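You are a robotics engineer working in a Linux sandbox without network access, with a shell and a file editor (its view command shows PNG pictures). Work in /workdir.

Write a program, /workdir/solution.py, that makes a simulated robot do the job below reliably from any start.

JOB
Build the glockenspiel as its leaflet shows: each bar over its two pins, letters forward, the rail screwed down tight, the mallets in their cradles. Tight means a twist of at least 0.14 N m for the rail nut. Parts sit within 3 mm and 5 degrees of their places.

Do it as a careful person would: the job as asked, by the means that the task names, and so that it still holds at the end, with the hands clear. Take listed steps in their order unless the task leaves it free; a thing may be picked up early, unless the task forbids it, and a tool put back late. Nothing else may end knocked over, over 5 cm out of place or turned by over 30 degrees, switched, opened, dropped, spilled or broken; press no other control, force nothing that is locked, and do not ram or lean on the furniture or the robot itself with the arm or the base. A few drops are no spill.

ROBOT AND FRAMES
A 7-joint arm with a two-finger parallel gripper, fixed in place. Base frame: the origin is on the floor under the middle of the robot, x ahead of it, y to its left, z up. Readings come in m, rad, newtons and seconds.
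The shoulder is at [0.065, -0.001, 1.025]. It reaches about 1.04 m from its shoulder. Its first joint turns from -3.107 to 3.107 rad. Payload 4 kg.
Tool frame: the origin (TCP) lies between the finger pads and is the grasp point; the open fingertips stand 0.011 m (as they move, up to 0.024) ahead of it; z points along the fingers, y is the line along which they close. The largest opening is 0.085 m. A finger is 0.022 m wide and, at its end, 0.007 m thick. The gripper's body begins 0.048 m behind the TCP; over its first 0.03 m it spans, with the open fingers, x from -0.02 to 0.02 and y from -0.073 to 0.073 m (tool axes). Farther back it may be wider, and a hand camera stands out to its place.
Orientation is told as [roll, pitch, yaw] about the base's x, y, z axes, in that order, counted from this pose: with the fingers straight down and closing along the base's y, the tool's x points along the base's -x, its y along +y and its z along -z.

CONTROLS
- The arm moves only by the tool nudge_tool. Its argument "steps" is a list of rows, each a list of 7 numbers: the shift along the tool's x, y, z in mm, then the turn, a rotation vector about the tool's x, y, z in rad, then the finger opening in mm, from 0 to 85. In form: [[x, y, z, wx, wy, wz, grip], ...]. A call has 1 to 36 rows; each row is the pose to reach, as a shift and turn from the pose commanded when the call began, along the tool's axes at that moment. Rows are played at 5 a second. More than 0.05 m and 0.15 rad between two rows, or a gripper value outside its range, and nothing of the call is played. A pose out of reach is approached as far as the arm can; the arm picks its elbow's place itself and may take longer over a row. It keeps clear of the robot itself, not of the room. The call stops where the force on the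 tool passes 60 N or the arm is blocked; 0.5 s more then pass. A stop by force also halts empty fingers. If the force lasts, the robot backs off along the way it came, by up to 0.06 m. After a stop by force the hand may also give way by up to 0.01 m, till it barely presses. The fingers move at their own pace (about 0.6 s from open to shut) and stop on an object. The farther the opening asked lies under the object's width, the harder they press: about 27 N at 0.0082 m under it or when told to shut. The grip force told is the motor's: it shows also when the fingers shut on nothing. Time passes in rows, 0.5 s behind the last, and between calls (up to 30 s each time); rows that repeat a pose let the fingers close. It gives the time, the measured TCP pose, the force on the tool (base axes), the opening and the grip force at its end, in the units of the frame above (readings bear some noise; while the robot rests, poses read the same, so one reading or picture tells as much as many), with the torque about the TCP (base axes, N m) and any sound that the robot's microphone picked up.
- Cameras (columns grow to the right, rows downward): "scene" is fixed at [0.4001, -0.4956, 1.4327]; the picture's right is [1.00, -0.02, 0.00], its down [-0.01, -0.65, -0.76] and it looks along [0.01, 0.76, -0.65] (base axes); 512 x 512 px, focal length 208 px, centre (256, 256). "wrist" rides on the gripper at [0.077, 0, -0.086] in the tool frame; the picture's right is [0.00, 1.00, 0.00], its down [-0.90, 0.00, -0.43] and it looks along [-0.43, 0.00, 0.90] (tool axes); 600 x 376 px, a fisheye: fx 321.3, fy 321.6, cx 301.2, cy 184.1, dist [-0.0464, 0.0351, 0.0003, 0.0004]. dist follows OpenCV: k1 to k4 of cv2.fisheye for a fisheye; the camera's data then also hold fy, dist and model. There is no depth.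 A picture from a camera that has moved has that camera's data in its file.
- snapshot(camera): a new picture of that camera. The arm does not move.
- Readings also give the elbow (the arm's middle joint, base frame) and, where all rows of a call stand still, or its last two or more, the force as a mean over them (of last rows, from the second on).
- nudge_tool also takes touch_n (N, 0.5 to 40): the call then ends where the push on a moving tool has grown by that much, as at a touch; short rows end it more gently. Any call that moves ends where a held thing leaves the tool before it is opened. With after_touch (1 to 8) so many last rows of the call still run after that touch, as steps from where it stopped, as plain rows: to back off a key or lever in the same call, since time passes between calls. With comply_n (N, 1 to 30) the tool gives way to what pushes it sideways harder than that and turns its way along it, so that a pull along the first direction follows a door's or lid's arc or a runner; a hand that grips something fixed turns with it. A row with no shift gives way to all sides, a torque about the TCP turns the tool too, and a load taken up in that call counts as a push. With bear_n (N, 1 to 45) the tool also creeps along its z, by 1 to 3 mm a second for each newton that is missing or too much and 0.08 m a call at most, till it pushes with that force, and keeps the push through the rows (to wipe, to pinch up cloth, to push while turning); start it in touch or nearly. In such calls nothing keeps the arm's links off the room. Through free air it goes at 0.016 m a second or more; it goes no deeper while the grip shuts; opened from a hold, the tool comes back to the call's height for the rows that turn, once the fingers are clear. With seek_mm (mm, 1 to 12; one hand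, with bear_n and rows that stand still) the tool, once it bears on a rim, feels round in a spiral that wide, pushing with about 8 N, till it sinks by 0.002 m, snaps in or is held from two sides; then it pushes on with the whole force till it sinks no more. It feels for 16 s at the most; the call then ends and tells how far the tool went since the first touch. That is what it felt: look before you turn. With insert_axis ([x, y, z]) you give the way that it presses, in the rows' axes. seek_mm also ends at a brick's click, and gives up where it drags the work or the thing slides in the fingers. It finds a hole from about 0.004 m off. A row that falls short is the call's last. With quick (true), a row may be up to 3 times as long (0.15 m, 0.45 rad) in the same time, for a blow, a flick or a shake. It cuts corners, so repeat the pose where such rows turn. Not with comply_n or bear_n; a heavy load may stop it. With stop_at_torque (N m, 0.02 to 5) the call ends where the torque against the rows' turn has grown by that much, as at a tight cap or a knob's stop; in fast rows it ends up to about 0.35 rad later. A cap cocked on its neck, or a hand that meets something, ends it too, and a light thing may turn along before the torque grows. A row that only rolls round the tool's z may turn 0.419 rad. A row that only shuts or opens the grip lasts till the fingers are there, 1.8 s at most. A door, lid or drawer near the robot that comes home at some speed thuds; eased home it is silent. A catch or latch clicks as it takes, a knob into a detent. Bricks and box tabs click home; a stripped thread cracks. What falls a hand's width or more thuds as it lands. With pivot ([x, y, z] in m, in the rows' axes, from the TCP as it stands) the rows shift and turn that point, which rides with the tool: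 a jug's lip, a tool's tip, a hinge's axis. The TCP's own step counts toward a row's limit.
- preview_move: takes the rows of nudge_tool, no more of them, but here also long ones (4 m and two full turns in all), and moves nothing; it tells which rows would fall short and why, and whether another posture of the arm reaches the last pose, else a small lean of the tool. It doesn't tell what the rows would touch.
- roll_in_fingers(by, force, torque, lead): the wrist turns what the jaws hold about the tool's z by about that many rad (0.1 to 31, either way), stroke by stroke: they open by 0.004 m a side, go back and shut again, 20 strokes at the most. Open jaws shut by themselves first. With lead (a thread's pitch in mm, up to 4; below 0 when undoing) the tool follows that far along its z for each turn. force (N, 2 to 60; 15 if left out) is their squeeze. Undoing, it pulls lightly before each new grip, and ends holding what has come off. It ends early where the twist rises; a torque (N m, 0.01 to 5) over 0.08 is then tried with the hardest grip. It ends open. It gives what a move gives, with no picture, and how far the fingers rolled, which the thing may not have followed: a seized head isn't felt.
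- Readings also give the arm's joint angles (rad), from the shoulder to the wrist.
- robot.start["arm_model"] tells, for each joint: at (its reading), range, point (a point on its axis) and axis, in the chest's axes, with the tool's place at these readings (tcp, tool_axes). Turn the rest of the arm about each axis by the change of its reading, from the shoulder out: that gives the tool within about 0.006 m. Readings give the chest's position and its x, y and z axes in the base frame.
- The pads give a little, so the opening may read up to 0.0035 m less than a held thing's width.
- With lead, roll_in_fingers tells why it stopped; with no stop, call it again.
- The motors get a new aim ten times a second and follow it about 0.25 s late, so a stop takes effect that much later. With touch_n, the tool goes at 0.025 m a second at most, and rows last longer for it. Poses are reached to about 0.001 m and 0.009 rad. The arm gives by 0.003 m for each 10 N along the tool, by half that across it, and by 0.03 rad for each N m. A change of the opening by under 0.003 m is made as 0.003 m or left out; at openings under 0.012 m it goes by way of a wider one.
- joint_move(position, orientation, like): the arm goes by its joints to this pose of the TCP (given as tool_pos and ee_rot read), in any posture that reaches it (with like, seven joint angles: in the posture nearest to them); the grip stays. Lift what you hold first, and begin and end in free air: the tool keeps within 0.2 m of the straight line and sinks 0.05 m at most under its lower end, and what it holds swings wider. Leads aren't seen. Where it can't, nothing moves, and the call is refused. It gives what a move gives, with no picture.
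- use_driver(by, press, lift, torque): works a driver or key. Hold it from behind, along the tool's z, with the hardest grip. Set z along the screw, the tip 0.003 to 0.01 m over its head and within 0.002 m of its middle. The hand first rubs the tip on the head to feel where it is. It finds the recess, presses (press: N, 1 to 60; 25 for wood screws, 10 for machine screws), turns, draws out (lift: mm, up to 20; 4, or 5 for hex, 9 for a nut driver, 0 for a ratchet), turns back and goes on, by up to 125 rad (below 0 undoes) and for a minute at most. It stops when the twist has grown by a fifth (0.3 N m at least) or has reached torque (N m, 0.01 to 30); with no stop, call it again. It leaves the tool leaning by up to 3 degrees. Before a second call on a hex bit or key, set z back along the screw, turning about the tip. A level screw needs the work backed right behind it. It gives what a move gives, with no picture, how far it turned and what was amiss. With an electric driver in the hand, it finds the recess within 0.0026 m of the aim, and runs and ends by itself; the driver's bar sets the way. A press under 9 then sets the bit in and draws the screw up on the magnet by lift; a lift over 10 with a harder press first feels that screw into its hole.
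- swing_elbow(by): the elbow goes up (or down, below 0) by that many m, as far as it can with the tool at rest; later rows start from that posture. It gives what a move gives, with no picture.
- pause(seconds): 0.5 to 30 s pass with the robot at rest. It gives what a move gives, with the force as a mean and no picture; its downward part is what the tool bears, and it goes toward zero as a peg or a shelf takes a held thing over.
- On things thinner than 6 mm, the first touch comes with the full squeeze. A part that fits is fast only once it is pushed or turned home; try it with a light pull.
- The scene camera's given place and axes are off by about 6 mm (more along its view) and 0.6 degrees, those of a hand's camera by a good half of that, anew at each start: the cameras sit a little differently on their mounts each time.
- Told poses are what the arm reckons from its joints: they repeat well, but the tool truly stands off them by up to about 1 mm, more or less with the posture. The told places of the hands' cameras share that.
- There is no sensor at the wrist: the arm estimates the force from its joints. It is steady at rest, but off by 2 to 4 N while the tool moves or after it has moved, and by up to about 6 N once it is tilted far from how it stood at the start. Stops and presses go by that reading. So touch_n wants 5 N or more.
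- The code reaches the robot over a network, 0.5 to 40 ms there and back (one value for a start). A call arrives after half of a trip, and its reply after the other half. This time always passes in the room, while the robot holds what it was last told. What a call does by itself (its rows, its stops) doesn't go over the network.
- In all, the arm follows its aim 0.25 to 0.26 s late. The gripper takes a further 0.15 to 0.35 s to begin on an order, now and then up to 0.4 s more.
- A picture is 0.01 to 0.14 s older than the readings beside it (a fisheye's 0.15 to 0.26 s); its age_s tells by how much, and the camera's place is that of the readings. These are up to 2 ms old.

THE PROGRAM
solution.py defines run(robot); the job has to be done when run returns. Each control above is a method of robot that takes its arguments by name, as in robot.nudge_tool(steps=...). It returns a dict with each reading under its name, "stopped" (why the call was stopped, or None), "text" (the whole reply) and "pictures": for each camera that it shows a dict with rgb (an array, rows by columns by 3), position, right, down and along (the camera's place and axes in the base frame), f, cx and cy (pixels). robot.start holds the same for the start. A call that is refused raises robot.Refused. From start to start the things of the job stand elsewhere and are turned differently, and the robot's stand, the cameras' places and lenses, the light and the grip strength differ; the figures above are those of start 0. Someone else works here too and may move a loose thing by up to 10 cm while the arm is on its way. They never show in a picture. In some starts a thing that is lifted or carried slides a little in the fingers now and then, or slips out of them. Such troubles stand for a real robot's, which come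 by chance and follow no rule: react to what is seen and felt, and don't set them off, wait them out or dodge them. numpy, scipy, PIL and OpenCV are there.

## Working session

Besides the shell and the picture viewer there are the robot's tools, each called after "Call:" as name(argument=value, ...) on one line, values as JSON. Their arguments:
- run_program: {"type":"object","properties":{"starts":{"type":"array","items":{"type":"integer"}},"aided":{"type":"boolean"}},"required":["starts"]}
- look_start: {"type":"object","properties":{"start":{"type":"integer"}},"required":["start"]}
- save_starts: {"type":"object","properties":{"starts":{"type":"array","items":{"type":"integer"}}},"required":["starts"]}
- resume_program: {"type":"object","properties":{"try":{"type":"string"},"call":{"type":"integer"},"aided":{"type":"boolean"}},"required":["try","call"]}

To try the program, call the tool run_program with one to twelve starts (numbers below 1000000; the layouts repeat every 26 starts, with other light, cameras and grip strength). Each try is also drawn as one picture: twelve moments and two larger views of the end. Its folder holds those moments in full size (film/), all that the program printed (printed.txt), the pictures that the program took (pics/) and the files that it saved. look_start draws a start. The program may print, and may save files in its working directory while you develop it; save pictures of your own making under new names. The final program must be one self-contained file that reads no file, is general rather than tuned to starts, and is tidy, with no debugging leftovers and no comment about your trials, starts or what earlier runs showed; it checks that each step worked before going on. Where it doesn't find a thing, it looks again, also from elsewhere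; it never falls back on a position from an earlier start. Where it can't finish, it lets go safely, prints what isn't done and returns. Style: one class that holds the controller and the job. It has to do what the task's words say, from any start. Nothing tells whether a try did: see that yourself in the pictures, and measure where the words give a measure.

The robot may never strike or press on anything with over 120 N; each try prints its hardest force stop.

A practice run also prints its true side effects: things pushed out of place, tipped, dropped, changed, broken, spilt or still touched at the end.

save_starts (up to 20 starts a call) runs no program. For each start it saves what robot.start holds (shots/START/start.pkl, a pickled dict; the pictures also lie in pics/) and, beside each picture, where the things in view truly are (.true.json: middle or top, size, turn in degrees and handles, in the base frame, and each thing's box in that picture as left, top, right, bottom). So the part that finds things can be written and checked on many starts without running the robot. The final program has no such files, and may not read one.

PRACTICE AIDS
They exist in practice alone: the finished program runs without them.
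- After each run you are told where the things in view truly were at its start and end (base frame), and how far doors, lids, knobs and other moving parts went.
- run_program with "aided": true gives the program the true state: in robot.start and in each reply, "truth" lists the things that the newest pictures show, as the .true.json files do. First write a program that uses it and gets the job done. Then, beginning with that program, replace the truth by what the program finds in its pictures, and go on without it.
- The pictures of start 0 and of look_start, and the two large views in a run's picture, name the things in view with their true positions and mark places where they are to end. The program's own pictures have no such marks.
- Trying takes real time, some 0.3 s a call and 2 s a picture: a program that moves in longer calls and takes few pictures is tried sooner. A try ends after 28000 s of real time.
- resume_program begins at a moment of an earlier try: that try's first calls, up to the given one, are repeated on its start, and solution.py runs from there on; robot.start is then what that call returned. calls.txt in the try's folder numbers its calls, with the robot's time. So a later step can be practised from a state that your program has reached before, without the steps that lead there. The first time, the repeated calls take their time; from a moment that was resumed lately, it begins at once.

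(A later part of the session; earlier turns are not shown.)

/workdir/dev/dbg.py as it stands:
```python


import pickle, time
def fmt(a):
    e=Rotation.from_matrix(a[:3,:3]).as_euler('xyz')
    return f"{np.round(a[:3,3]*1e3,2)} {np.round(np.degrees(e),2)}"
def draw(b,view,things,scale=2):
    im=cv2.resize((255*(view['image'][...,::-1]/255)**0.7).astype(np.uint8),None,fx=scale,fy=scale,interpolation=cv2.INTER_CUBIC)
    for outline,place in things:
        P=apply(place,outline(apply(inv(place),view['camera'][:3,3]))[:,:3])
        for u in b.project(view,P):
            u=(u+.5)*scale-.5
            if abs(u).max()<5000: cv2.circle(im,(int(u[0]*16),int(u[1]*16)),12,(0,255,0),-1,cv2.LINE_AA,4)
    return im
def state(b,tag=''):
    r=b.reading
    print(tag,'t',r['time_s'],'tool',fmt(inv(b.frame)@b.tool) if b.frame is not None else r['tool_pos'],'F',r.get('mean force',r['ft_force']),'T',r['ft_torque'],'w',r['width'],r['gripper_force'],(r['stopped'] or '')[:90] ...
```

View /workdir/v/a.png

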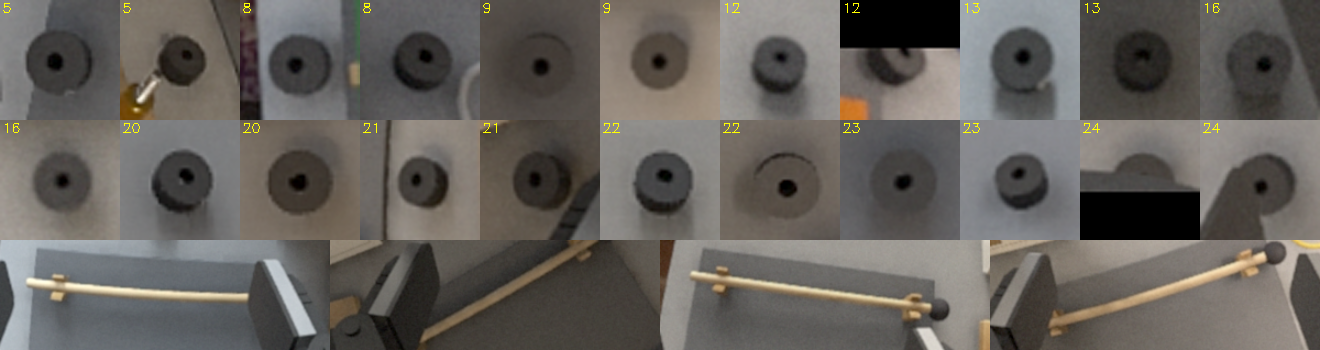

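```bash
cd /workdir/dev; ls; cat p0_head.py
```

```text
arm.py
cal.pkl
cam.py
col1.py
crop.py
crop2.py
cropm.py
dbg.py
exp0.py
exp1.py
exp2.py
exp2h.py
exp3.py
exp4.py
exp5.py
exp6.py
exp7.py
exp7h.py
exp8.py
fing.py
geo.py
geo1.py
geo2.py
lib0.py
m3.py
mont.py
off.py
old
p0_head.py
p1_motion.py
p2_find.py
t_cal.py
t_find.py
truths.py
views0.pkl
vm.py
"""Builds the glockenspiel: eight bars, the keeper rail, two nuts and two mallets.

Poses are 4 x 4 matrices in the base frame, lengths are metres. The axes of the instrument's
frame stand on the table under its middle: x runs from the long bars to the short ones, y from
the mallets to the rail. Parts are found as outlines in the pictures of the hand's camera, and
each is aimed from a picture that shows it in the fingers together with its place.
"""
from functools import partial
from types import SimpleNamespace

import cv2
import numpy as np
from scipy.optimize import least_squares
from scipy.spatial.transform import Rotation

MM = 1e-3
UP = np.array([0.0, 0.0, 1.0])

# The kit. Bars are listed in the leaflet's order.
BAR_NAMES = ['red', 'orange', 'yellow', 'green', 'teal', 'blue', 'purple', 'pink']
BAR_HUES = [(-7, 13), (16, 36), (37, 70), (105, 145), (152, 195), (203, 235), (258, 320), (325, 355)]
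BAR_LENGTHS = 0.15 * 2 ** (-np.array([0, 2, 4, 5, 7, 9, 11, 12]) / 24)
BAR_WIDTH, BAR_HEIGHT, BAR_HOLE = 25 * MM, 5 * MM, 2.85 * MM
NODE = 0.276                      # a bar's holes lie this share of its length from its middle
PIN_X = (31 * np.arange(8) - 108.5) * MM
ROW_Y, FELT_Z, PIN_Z = 67.5 * MM, 32 * MM, 42 * MM
PLATE = np.array([159.7, 107.15, 12]) * MM
STUD_X, COLLAR_Z, STUD_Z = 146 * MM, 43 * MM, 62 * MM
RAIL_HALF, RAIL_HOLE = np.array([158, 9, 4]) * MM, 3.5 * MM
NUT_RADIUS, NUT_HEIGHT, NUT_BORE = 10.4 * MM, 12 * MM, 3.2 * MM
SHAFT_RADIUS, TAIL_X, HEAD_X, HEAD_RADIUS = 3.5 * MM, -100 * MM, 98 * MM, 9.5 * MM
CRADLE_Y, CRADLE_Z = (-65.5 * MM, -91.5 * MM), 25.5 * MM
MAT_Z, SLAT_Z, REST_MALLET_Z = 5 * MM, 15 * MM, 22 * MM
LEAFLET_HALF, LEAFLET_LEAN = np.array([210, 164, 2]) * MM, 0.63
TABLE_Z = 0.725                   # first guess of a table's height; it is measured

# The hand.
WRIST_TO_TCP, ARM_LENGTH = 0.3095, 0.735
MOUNT_PLACE, MOUNT_ANGLES = (0.0768, 0.0, -0.0866), (-0.445, 0.0, np.pi / 2)
PAD_HALF, PAD_THICKNESS = 11 * MM, 7 * MM


def pose(place=(0, 0, 0), turn=(0, 0, 0)):
    """A pose from a place and a rotation vector or matrix."""
    out = np.eye(4)
    out[:3, :3] = turn if np.ndim(turn) == 2 else Rotation.from_rotvec(turn).as_matrix()
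    out[:3, 3] = place
    return out


def flat(place, yaw=0.0):
    return pose(place, (0, 0, yaw))


def inv(a):
    return pose(-a[:3, 3] @ a[:3, :3], a[:3, :3].T)


def apply(a, points):
    return np.asarray(points) @ a[:3, :3].T + a[:3, 3]


def shifted(a, by):
    return pose(a[:3, 3] + by, a[:3, :3])


def rotvec(a):
    return Rotation.from_matrix(a[:3, :3]).as_rotvec()


def gap(a, b):
    """The distance and the angle between two poses."""
    d = inv(a) @ b
    return np.linalg.norm(d[:3, 3]), np.linalg.norm(rotvec(d))


def blend(a, b, share):
    d = inv(a) @ b
    return a @ pose(d[:3, 3] * share, rotvec(d) * share)


def yaw_of(a):
    return np.arctan2(a[1, 0], a[0, 0])


def tilt_of(a):
    return np.arccos(np.clip(abs(a[2, 2]), 0, 1))


def wrap(angle):
    return (angle + np.pi) % (2 * np.pi) - np.pi


def unit(v):
    v = np.asarray(v, float)
    return v / (np.linalg.norm(v, axis=-1, keepdims=True) + 1e-12)


def hand(place, heading, lean=0.0):
    """A tool pose with the camera on the side `heading` and the fingers leaning that way."""
    ahead = np.array([np.cos(heading), np.sin(heading), 0.0])
    x = np.cos(lean) * ahead + np.sin(lean) * UP
    z = np.sin(lean) * ahead - np.cos(lean) * UP
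    return pose(place, np.column_stack([x, np.cross(z, x), z]))


def tip_length(opening):
    """How far the fingertips stand ahead of the TCP at an opening."""
    return np.interp(opening / MM, [0, 12, 25, 35, 45, 60, 85], [24.2, 24.6, 24.2, 23.4, 22.2, 19.1, 11.3]) * MM


# Outlines are rows of: point, tangent, outward direction, colour change going outward (0: any).

def marks(points, tangents, outward, tint=(0, 0, 0)):
    return np.hstack(np.broadcast_arrays(np.atleast_2d(points), tangents, outward, np.asarray(tint, float)))


def line(a, b, outward, tint=(0, 0, 0), step=4 * MM, least=6):
    a, b = np.asarray(a, float), np.asarray(b, float)
    length = np.linalg.norm(b - a)
    spare = min(1.5 * MM / length, 0.3)
    share = np.linspace(spare, 1 - spare, max(least, int(length / step)))[:, None]
    return marks(a + share * (b - a), unit(b - a), unit(outward), tint)


def ring(centre, radius, tint=(0, 0, 0), angles=np.arange(12) * np.pi / 6):
    out = np.column_stack([np.cos(angles), np.sin(angles), 0 * angles])
    return marks(np.asarray(centre) + radius * out, np.cross(UP, out), out, tint)


def box_outline(eye, place, half, tint=(0, 0, 0), step=4 * MM):
    """The silhouette of a box with the pose `place`, as seen from `eye`."""
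    eye, axes, rows = apply(inv(place), eye), np.eye(3), []
    for along, i, j in ((0, 1, 2), (1, 0, 2), (2, 0, 1)):
        for si in (-1, 1):
            for sj in (-1, 1):
                if (si * eye[i] > half[i]) != (sj * eye[j] > half[j]) and half[along] > 3 * MM:
                    middle = si * half[i] * axes[i] + sj * half[j] * axes[j]
                    ends = apply(place, [middle - half[along] * axes[along], middle + half[along] * axes[along]])
                    rows.append(line(*ends, place[:3, :3] @ (si * axes[i] + sj * axes[j]), tint, step))
    return np.vstack(rows)


def rod_outline(eye, a, b, radius, tint=(0, 0, 0), least=3):
    a, b = np.asarray(a, float), np.asarray(b, float)
    side = unit(np.cross(b - a, eye - a))
    return np.vstack([line(a + s * radius * side, b + s * radius * side, s * side, tint, least=least) for s in (-1, 1)])


def ball_outline(eye, centre, radius, away, tint=(0, 0, 0), spread=1.2, count=7):
    """The part of a ball's silhouette that faces `away`."""
    sight = unit(np.asarray(centre) - eye)
    side = unit(np.cross(sight, away))
    angles = np.linspace(-spread, spread, count)[:, None]
    out = np.cos(angles) * np.cross(side, sight) + np.sin(angles) * side
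    return marks(centre + radius * out, np.cross(sight, out), out, tint)


def post_outline(eye, foot, radius, height, tint=(0, 0, 0), top=None, count=7):
    """An upright cylinder: the near rim of its foot, its sides and a 'round' or 'flat' top."""
    foot = np.asarray(foot, float)
    arc = np.arctan2(*(eye - foot)[1::-1]) + np.linspace(-1.3, 1.3, count)
    rows = [ring(foot, radius, tint, arc), rod_outline(eye, foot, foot + height * UP, radius, tint, least=2)]
    if top == 'round':
        rows.append(ball_outline(eye, foot + height * UP, radius, UP, tint, count=count))
    elif top == 'flat':
        rows.append(ring(foot + height * UP, radius, tint, arc + np.pi))
    return np.vstack(rows)


def frame_outline(eye):
    rows = [box_outline(eye, flat((0, ROW_Y, FELT_Z - 0.65 * MM)), np.array([125.85, 4.92, 0.65]) * MM, (0.3, 1, 0)),
            box_outline(eye, flat((0, -2.57 * MM, FELT_Z - 0.65 * MM), 0.1138), np.array([128.65, 5.87, 0.65]) * MM,
                        (0.3, 1, 0)),
            box_outline(eye, flat((0, 0, PLATE[2] / 2)), PLATE * (1, 1, 0.5), (-0.7, 0, 0.7))]
    for x, length in zip(PIN_X, BAR_LENGTHS):
        for y in (ROW_Y, ROW_Y - 2 * NODE * length):
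            rows.append(post_outline(eye, (x, y, FELT_Z + 0.6 * MM), 2 * MM, 7.25 * MM, (1, 0, 0), 'round', 4))
    for x in (-STUD_X, STUD_X):
        rows.append(post_outline(eye, (x, ROW_Y, 30.8 * MM), 6.65 * MM, 12 * MM, (-0.3, -0.3, 1)))
    return np.vstack(rows)


def bar_outline(eye, index):
    """A bar has its origin in its middle and its letter at the end toward -x."""
    length = BAR_LENGTHS[index]
    top = np.sign(eye[2]) * BAR_HEIGHT / 2
    holes = [ring((s * NODE * length, 0, top), BAR_HOLE) for s in (-1, 1)]
    return np.vstack([box_outline(eye, pose(), np.array([length, BAR_WIDTH, BAR_HEIGHT]) / 2, step=2.5 * MM)] + holes)


def rail_outline(eye):
    holes = [ring((s * STUD_X, 0, RAIL_HALF[2]), RAIL_HOLE) for s in (-1, 1)]
    return np.vstack([box_outline(eye, pose(), RAIL_HALF)] + holes)


def nut_outline(eye):
    return np.vstack([post_outline(eye, (0, 0, -NUT_HEIGHT / 2), NUT_RADIUS, NUT_HEIGHT, top='flat', count=12),
                      ring((0, 0, NUT_HEIGHT / 2), NUT_BORE, (0.6, 0.6, 0.6), np.arange(20) * np.pi / 10)])


def mallet_outline(eye):
    axis = np.array([1.0, 0, 0])
    neck = (HEAD_X - HEAD_RADIUS + 0.6 * MM) * axis
    return np.vstack([rod_outline(eye, TAIL_X * axis, neck, SHAFT_RADIUS, (-1, 0, 0.4)),
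                      ball_outline(eye, HEAD_X * axis, HEAD_RADIUS, axis, (0.6, 0.6, 0.6), spread=2.3, count=30),
                      ball_outline(eye, (TAIL_X + SHAFT_RADIUS) * axis, SHAFT_RADIUS, -axis, (-1, 0, 0.4), 0.5, 4)])


def leaflet_outline(eye):
    """The leaflet has its origin on the table under the middle of its lower edge."""
    left, up = np.array([-LEAFLET_HALF[0], 0, 0]), np.array([0, np.sin(LEAFLET_LEAN), np.cos(LEAFLET_LEAN)])
    return np.vstack([line(left, -left, -up, step=8 * MM)] +
                     [line(s * left, s * left + 2 * LEAFLET_HALF[1] * up, s * left, step=8 * MM) for s in (-1, 1)])


def box_points(half, step):
    """Points along the edges of a box."""
    rows = []
    for along, i, j in ((0, 1, 2), (1, 0, 2), (2, 0, 1)):
        run = np.linspace(-1, 1, max(2, int(2 * half[along] / step) + 2))
        for si in (-1, 1):
            for sj in (-1, 1):
                edge = np.zeros((len(run), 3))
                edge[:, along], edge[:, i], edge[:, j] = run, si, sj
                rows.append(edge * half)
    return np.vstack(rows)


def span(low, high):
    """A box, as pose and half sizes, from two corners in millimetres."""
    low, high = np.array(low) * MM, np.array(high) * MM
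    return pose((low + high) / 2), np.abs(high - low) / 2


def finger_boxes(opening):
    """Boxes round the pads, fingers and knuckles, in the tool's axes."""
    w, tip, boxes = opening / 2 / MM, tip_length(opening) / MM, []
    for s in (-1, 1):
        boxes += [span((-11, s * w, tip - 38), (11, s * (w + 7), tip)),
                  span((-8, s * (w + 7), tip - 40), (8, s * (w + 13), tip - 3)),
                  span((-19, s * (w + 1), -60), (19, s * (w + 34), tip - 41))]
    return boxes


def make_part(kind, name, outline, half, width, rests, hues=None, blob=None):
    """`width` is what the fingers close on, `rests` the heights at which the part's origin may
    lie, the usual one first, and `blob` the length and width of its coloured face."""
    return SimpleNamespace(kind=kind, name=name, outline=outline, half=np.array(half), width=width,
                           rests=np.array(rests), hues=hues, blob=blob, pose=None, seat=None)


def make_kit():
    floors = np.array([0, MAT_Z, PLATE[2]])
    kit = [make_part('bar', f'{name} bar', partial(bar_outline, index=k), np.array([length, BAR_WIDTH, BAR_HEIGHT]) / 2,
                     BAR_WIDTH, np.r_[SLAT_Z, floors] + BAR_HEIGHT / 2, hues, (length, BAR_WIDTH))
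           for k, (name, length, hues) in enumerate(zip(BAR_NAMES, BAR_LENGTHS, BAR_HUES))]
    kit.append(make_part('rail', 'rail', rail_outline, RAIL_HALF, 2 * RAIL_HALF[1], floors + RAIL_HALF[2], (8, 34),
                         2 * RAIL_HALF[:2]))
    kit += [make_part('nut', f'{which} nut', nut_outline, (NUT_RADIUS, NUT_RADIUS, NUT_HEIGHT / 2), 20 * MM,
                      floors + NUT_HEIGHT / 2) for which in ('first', 'second')]
    kit += [make_part('mallet', f'{which} mallet', mallet_outline, (HEAD_X + HEAD_RADIUS, HEAD_RADIUS, HEAD_RADIUS),
                      2 * SHAFT_RADIUS, [REST_MALLET_Z], (12, 55), (192 * MM, 2 * SHAFT_RADIUS))
            for which in ('first', 'second')]
    return kit
```

```bash
cd /workdir/dev; cat p1_motion.py p2_find.py
```

```text
class Builder:
    """The controller of the arm, its sight, and the job."""

    def __init__(self, robot):
        self.robot = robot
        self.reading = robot.start
        self.aim = self.tool                  # the pose that the arm was last told to hold
        self.opening = min(self.reading['width'], 0.085)
        arm = robot.start['arm_model']
        self.shoulder = np.array(robot.start['chest position']) + [*arm['point'][0][:2], arm['point'][1][2]]
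        self.mount = pose(MOUNT_PLACE, Rotation.from_euler('xyz', MOUNT_ANGLES).as_matrix())
        self.trim = pose()                    # the camera's true pose in its told pose
        self.frame = None

    # ---------------------------------------------------------------- moving

    @property
    def tool(self):
        turn = Rotation.from_euler('xyz', self.reading['ee_rot']).as_matrix() @ np.diag([-1.0, 1.0, -1.0])
        return pose(self.reading['tool_pos'], turn)

    def stretch(self, tool):
        """The distance from the shoulder to the wrist that a tool pose needs."""
        return np.linalg.norm(tool[:3, 3] - WRIST_TO_TCP * tool[:3, 2] - self.shoulder)

    def bearing(self, place):
        return np.arctan2(place[1] - self.shoulder[1], place[0] - self.shoulder[0])

    def play(self, poses, opening=None, **options):
        """Goes through poses, one a row. Returns why the arm stopped early, if it did."""
        if opening is not None:
            self.opening = opening
        for first in range(0, len(poses), 36):
            part, start = poses[first:first + 36], self.aim
            rows = [[*(d[:3, 3] / MM).tolist(), *rotvec(d).tolist(), float(self.opening / MM)]
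                    for d in (inv(start) @ p for p in part)]
            self.reading = self.robot.nudge_tool(steps=rows, **options)
            distance, angle = gap(part[-1], self.tool)
            if self.reading['stopped'] or distance > 2.5 * MM or angle > 0.025:
                self.aim = self.tool
                return self.reading['stopped'] or 'fell short'
            self.aim = part[-1]
        return None

    @staticmethod
    def rows(a, b, step=0.04, turn=0.12):
        distance, angle = gap(a, b)
        count = int(max(1, np.ceil(distance / step), np.ceil(angle / turn)))
        return [blend(a, b, k / count) for k in range(1, count + 1)]

    def move(self, *targets, opening=None, step=0.04, rest=1, **options):
        """Goes straight from pose to pose."""
        poses = [self.aim]
        for target in targets:
            poses += self.rows(poses[-1], target, step, min(0.12, 4 * step))
        return self.play(poses[1:] + poses[-1:] * rest, opening, **options)

    def set_fingers(self, opening):
        self.play([self.aim] * 4, opening)

    # ---------------------------------------------------------------- seeing

    def view_of(self, picture):
        axes = Rotation.from_matrix(np.column_stack([picture[k] for k in ('right', 'down', 'along')])).as_matrix()
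        told = pose(picture['position'], axes)
        return dict(picture, image=np.asarray(picture['rgb'], np.float32), told=told, camera=told @ self.trim,
                    tool=told @ inv(self.mount), opening=self.reading['width'])

    def look(self):
        return self.view_of(self.robot.snapshot(camera='wrist')['pictures']['wrist'])

    @staticmethod
    def project(view, points):
        q = apply(inv(view['camera']), points)
        radius = np.hypot(q[..., 0], q[..., 1]) + 1e-12
        if 'dist' in view:
            angle = np.minimum(np.arctan2(radius, q[..., 2]), 1.6)
            scale = angle * np.polyval([*view['dist'][::-1], 1], angle ** 2) / radius
        else:
            scale = 1 / np.maximum(q[..., 2], 1e-3)
        return np.stack([view['f'] * scale * q[..., 0] + view['cx'],
                         view.get('fy', view['f']) * scale * q[..., 1] + view['cy']], -1)

    def free_mask(self, view, hidden=()):
        """Where the picture shows neither the gripper nor one of the hidden boxes."""
        mask = np.zeros(view['image'].shape[:2], np.uint8)
        mask[3:-3, 3:-3] = 1
        boxes = list(hidden)
        if 'dist' in view:
            boxes += [(view['tool'] @ place, half) for place, half in finger_boxes(view['opening'])]
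        for place, half in boxes:
            points = apply(place, box_points(half, 0.02))
            pixels = self.project(view, points).astype(np.float32)
            hull = np.round(cv2.convexHull(pixels) * 4).astype(np.int32)
            cv2.fillConvexPoly(mask, hull, 0, shift=2)
            cv2.polylines(mask, [hull], True, 0, 5, shift=2)
        return mask

    @staticmethod
    def sample(image, pixels, mode=cv2.INTER_LINEAR):
        grid = np.ascontiguousarray(pixels, np.float32)
        out = cv2.remap(image, grid if grid.ndim == 3 else grid[:, None], None, mode)
        return out if grid.ndim == 3 else out[:, 0]

    def edges(self, view, outline, place, reach, mask):
        """Seeks each point of an outline within `reach` pixels across its edge.

        Returns the points, the pixels that each moves outward for a metre along the base's
        axes, the pixels by which its edge lies farther out, the edge's contrast, and on which
        side it is darker.
        """
        rows = outline(apply(inv(place), view['camera'][:3, 3]))
        points = apply(place, rows[:, :3])
        pixels = self.project(view, points)
        seen = self.sample(mask, pixels, cv2.INTER_NEAREST) > 0
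        if not seen.any():
            return np.zeros((0, 3)), np.zeros((0, 3)), np.zeros(0), np.zeros(0), np.zeros(0)
        rows, points, pixels = rows[seen], points[seen], pixels[seen]
        slopes = np.stack([self.project(view, points + 1e-5 * axis) - pixels for axis in np.eye(3)], -1) / 1e-5
        along = unit(np.einsum('nij,nj->ni', slopes, rows[:, 3:6] @ place[:3, :3].T))
        across = along[:, ::-1] * (1, -1)
        across *= np.sign(np.einsum('ni,nij,nj->n', across, slopes, rows[:, 6:9] @ place[:3, :3].T))[:, None]
        steps = np.arange(-reach - 1, reach + 1.01, 0.25)
        run = pixels[:, None] + steps[None, :, None] * across[:, None]
        profile = sum(self.sample(view['image'], run + s * along[:, None], cv2.INTER_CUBIC) for s in (-0.8, 0, 0.8)) / 3
        change, steps, tint = profile[:, 6:] - profile[:, :-6], steps[3:-3], rows[:, 9:]
        contrast = np.where(tint.any(1)[:, None], np.einsum('nsc,nc->ns', change, tint), np.linalg.norm(change, axis=2))
        before, here, after = contrast[:, :-2], contrast[:, 1:-1], contrast[:, 2:]
        peaks = np.where((here > before) & (here >= after), here, 0)
        best = np.arange(len(rows)), np.argmax(peaks * np.exp(-0.5 * (steps[1:-1] / reach) ** 2), 1)
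        bend = np.minimum(before[best] - 2 * here[best] + after[best], -1e-6)
        offset = steps[1:-1][best[1]] + 0.25 * np.clip(0.5 * (before[best] - after[best]) / bend, -0.5, 0.5)
        darker = np.tanh(-change[:, 1:-1][best].mean(1) / 25)
        return points, np.einsum('ni,nij->nj', across, slopes), offset, np.maximum(peaks[best], 0), darker

    @staticmethod
    def weights(offset, contrast, reach):
        """Faint edges and outliers count for less."""
        return contrast ** 2 / (contrast ** 2 + 64) / (1 + (offset / max(0.5, reach / 3)) ** 2) ** 2 / 0.5 ** 2

    def fit(self, views, outline, place, slack, reaches=(8, 5, 3, 2, 1.5), hidden=()):
        """Fits a thing's pose to its edges. `slack` is how far the pose may be off, along and
        about the thing's own axes, in mm and mrad. Bright things may look a little larger than
        they are. Returns the pose and the share of its outline in view that was found."""
        masks = [self.free_mask(view, hidden) for view in views]
        start, prior = place, np.diag(1 / np.r_[np.maximum(slack, 0.01) * MM, 0.3] ** 2)
        for reach in reaches:
            found = [self.edges(view, outline, place, reach, mask) for view, mask in zip(views, masks)]
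            points, slopes, offset, contrast, darker = (np.concatenate(part) for part in zip(*found))
            if len(points) < 20:
                return place, 0.0
            turning = np.cross(points - place[:3, 3], slopes)
            jacobian = np.column_stack([slopes @ place[:3, :3], turning @ place[:3, :3], darker])
            drift = inv(start) @ place
            step = np.zeros(7)
            for widen in (4, 2, 1, 1):
                weighted = jacobian.T * self.weights(offset - jacobian @ step, contrast, reach * widen)
                step = np.linalg.solve(weighted @ jacobian + prior,
                                       weighted @ offset - prior @ np.r_[drift[:3, 3], rotvec(drift), 0])
            place = place @ pose(step[:3], step[3:6])
        return place, float(np.mean((np.abs(offset - jacobian @ step) < 0.8) & (contrast > 4)))

    # ---------------------------------------------------------------- finding things

    def overhead(self, view):
        """The picture laid flat on a plane just over the table, with a way back to places."""
        if 'overhead' not in view:
            eye, level = view['camera'][:3, 3], self.table + 15 * MM
            cell = max(eye[2] - level, 0.12) / 240
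            steps = np.arange(-360, 361) * cell
            pixels = self.project(view, np.stack(np.broadcast_arrays(eye[0] + steps, eye[1] + steps[:, None], level), -1))
            image = self.sample(view['image'], pixels)

            def place(at, z):
                return eye + (np.r_[eye[:2] + (np.array(at) - 360) * cell, level] - eye) * (eye[2] - z) / (eye[2] - level)

            hsv = cv2.cvtColor(cv2.GaussianBlur(image, (0, 0), 1.0) + 2, cv2.COLOR_RGB2HSV)
            view['overhead'] = SimpleNamespace(
                cell=cell, place=place, hue=hsv[..., 0], saturation=hsv[..., 1], shade=np.log(image.mean(2) + 4),
                seen=self.sample(self.free_mask(view), pixels, cv2.INTER_NEAREST) > 0)
        return view['overhead']

    def blobs(self, view, hues, size, z):
        """Poses of patches that have about these hues and this length and width."""
        plan, found = self.overhead(view), []
        (length, width), low = size, hues[0]
        coloured = plan.seen & ((plan.hue - low) % 360 < hues[1] - low)
        disc = [cv2.getStructuringElement(cv2.MORPH_ELLIPSE, (2 * round(r / plan.cell) + 1,) * 2)
                for r in (min(width / 6, 6 * MM), min(width / 4, 8 * MM))]
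        for least in (0.72, 0.56, 0.44, 0.36, 0.29, 0.22):
            mask = (coloured & (plan.saturation > least)).astype(np.uint8)
            mask = cv2.morphologyEx(cv2.morphologyEx(mask, cv2.MORPH_CLOSE, disc[0]), cv2.MORPH_OPEN, disc[1])
            for contour in cv2.findContours(mask, cv2.RETR_LIST, cv2.CHAIN_APPROX_SIMPLE)[0]:
                middle, sides, angle = cv2.minAreaRect(contour)
                long = max(sides) * plan.cell
                if not 0.7 * length < long < 1.2 * length:
                    continue
                moments = cv2.moments(contour)
                if not 0.55 * width < moments['m00'] * plan.cell ** 2 / long < 1.15 * width + 10 * MM:
                    continue
                yaw = np.radians(angle) + (sides[1] > sides[0]) * np.pi / 2
                if width < 10 * MM:
                    across = np.array([-np.sin(yaw), np.cos(yaw)])
                    middle += across * (across @ (np.array([moments['m10'], moments['m01']]) / moments['m00'] - middle))
                missing = (length - long) / 2
                for along in (0, missing, -missing) if missing > 5 * MM else (0,):
                    guess = flat(plan.place(middle, z), yaw) @ pose((along, 0, 0))
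                    if all(np.linalg.norm(guess[:3, 3] - other[:3, 3]) > 3 * MM for other in found):
                        found.append(guess)
        return found

    def dark_spots(self, view, z):
        """Poses of dark round spots of a nut's size with a darker middle."""
        plan = self.overhead(view)
        fine, bore, body, around = (cv2.GaussianBlur(plan.shade, (0, 0), s * MM / plan.cell) for s in (1.2, 3, 6, 12))
        clear = cv2.erode(plan.seen.astype(np.uint8), np.ones((round(16 * MM / plan.cell),) * 2)) > 0
        score = np.sqrt(np.maximum(bore - fine, 0) * np.maximum(around - body + 0.02, 0)) * clear
        rows, columns = np.nonzero((score == cv2.dilate(score, np.ones((11, 11)))) & (score > 0.03))
        return [flat(plan.place((columns[k], rows[k]), z + NUT_HEIGHT / 2) - UP * NUT_HEIGHT / 2)
                for k in np.argsort(-score[rows, columns])[:40]]

    def colours(self, view, place, points):
        """The colours at points of a thing, or None if they are not all in view."""
        pixels = self.project(view, apply(place, points))
        if self.sample(self.free_mask(view), pixels, cv2.INTER_NEAREST).all():
            return self.sample(view['image'], pixels)
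        return None
```

```bash
cd /workdir/dev; cat off.py t_cal.py t_find.py
```

```text
import pickle,glob,sys,time,cv2,numpy as np
import importlib.util
def module(files):
    src=''.join(open('/workdir/dev/'+f).read() for f in files); open('/tmp/sol_off.py','w').write(src)
    spec=importlib.util.spec_from_file_location('sol_off','/tmp/sol_off.py'); m=importlib.util.module_from_spec(spec); spec.loader.exec_module(m); return m
class Dummy: pass
def load(m,run):
    V=pickle.load(open(run+'/views.pkl','rb')); s=int(run.split('start')[-1])
    r=Dummy(); r.start=pickle.load(open(f'/workdir/shots/{s%26}/start.pkl','rb')); b=m.Builder(r)
    T={}
    for v in V:
        v['image']=v['rgb'].astype(np.float32)
        for t in v['truth'] or []: T[(t['name'],tuple(t['centre']))]=t
    return s,b,V,list(T.values())
RUNS=sorted(glob.glob('/workdir/runs/01[56]_start*'),key=lambda r:int(r.split('start')[-1]))
from off import *
from scipy.optimize import least_squares
m=module(['p0_head.py','p1_motion.py','dbg.py']); globals().update({k:v for k,v in vars(m).items() if not k.startswith('__')})
out={}
for r in RUNS:
    s,b,V,T=load(m,r)
    t=[t for t in T if t['name']=='glockenspiel frame'][0]; F=flat((*t['centre'][:2],0.725),np.radians(t['yaw']))
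    C=[];qs=[]
    for v in V:
        if v['tag']=='cal':
            Fi,q=b.fit([v],frame_outline,F,(8,8,8,10,10,30),reaches=(16,10,6,4,3,2,1.5)); C.append((v,Fi)); qs.append(round(q,2))
    pts=np.array([(x,y,0.025) for x in (-.12,.12) for y in (-.05,.07)])
    def res(p,zw=0):
        X=pose(p[:3],p[3:6]); G=flat(p[6:9],p[9])
        return np.concatenate([(apply(v['told']@X@inv(v['told'])@Fi,pts)-apply(G,pts)).ravel()/0.8e-3 for v,Fi in C]+[p[:3]/4e-3,p[3:6]/0.007,[zw*(p[8]-0.7247)/0.3e-3]])
    p0=np.r_[np.zeros(6),F[:3,3],yaw_of(F)]
    p=least_squares(res,p0,x_scale=1e-3).x; p2=least_squares(res,p0,x_scale=1e-3,args=(1,)).x
    print(s,qs,np.round(p[:6]*1e3,1),'z',round(p[8]*1e3,1),'rms',round(res(p)[:-7].std()*0.8,2),'| with z',np.round(p2[:6]*1e3,1),round(res(p2)[:-7].std()*0.8,2),np.round((p2[6:8]-t['centre'][:2])*1e3,1))
    out[s]=(pose(p2[:3],p2[3:6]),flat(p2[6:9],p2[9]))
pickle.dump(out,open('cal.pkl','wb'))
from off import *
m=module(['p0_head.py','p1_motion.py','p2_find.py','dbg.py']); globals().update({k:v for k,v in vars(m).items() if not k.startswith('__')})
CAL=pickle.load(open('cal.pkl','rb'))
def tp(t): return flat(t['centre'],np.radians(t['yaw']))
for r in RUNS:
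    s,b,V,T=load(m,r); b.table=0.725; t0=time.time()
    Ft=tp([t for t in T if t['name']=='glockenspiel frame'][0]); line_=[]
    for v in V[:3]:
        res=[]
        for g in b.blobs(v,(15,45),2*PLATE[:2],b.table+PLATE[2]):
            for turn in (0,np.pi):
                P,q=b.fit([v],frame_outline,g@flat((0,0,-PLATE[2]),turn),(15,15,15,5,5,100),reaches=(10,6,4,3,2,1.5))
                e=inv(Ft)@P; res.append((round(q,2),bool(np.hypot(*e[:2,3])<0.015 and abs(yaw_of(e))<0.05)))
        line_.append((max([q for q,ok in res if ok],default=0),max([q for q,ok in res if not ok],default=0),len(res)))
    print(s,'frame',line_,round(time.time()-t0,1)); t0=time.time()
    b.trim,b.frame=CAL[s]; S=[v for v in V if v['tag']=='survey']
    for v in S: v['camera']=v['told']@b.trim
    out=[]
    for part in make_kit():
        if part.name.startswith('second'): continue
        name={'bar':'tone bar','rail':'keeper rail','nut':'rail nut','mallet':'mallet'}[part.kind]
        tt=[t for t in T if t['name']==name and (part.kind!='bar' or abs(t['size'][1]-2*part.half[0])<0.001)]
        good=[[] for t in tt]; bad=[0]; n=0
        for v in S:
            z=b.table+part.rests[0]
            for g in (b.dark_spots(v,z) if part.kind=='nut' else b.blobs(v,part.hues,part.blob,z)):
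                for turn in ((0,np.pi) if part.kind=='mallet' else (0,)):
                    P,q=b.fit([v],part.outline,g@flat((4*MM*(part.kind=='mallet'),0,0),turn),(8,8,5,5,5,100) if part.kind!='nut' else (3,3,3,0,0,0),reaches=(8,5,3,2,1.5) if part.kind!='nut' else (3,2,1.5)); n+=1
                    d=[np.linalg.norm(P[:2,3]-t['centre'][:2]) for t in tt]; k=int(np.argmin(d))
                    if d[k]<0.008 and (part.kind!='mallet' or abs(wrap(yaw_of(P)-np.radians(tt[k]['yaw'])))<0.1): good[k].append(round(q,2))
                    else: bad.append(round(q,2))
        out.append(f"{part.name.split()[-1 if part.kind!='bar' else 0]}:{[(max(g,default=0),len(g)) for g in good]}/{max(bad)}({n})")
    print('   ',' '.join(out),round(time.time()-t0,1))
```

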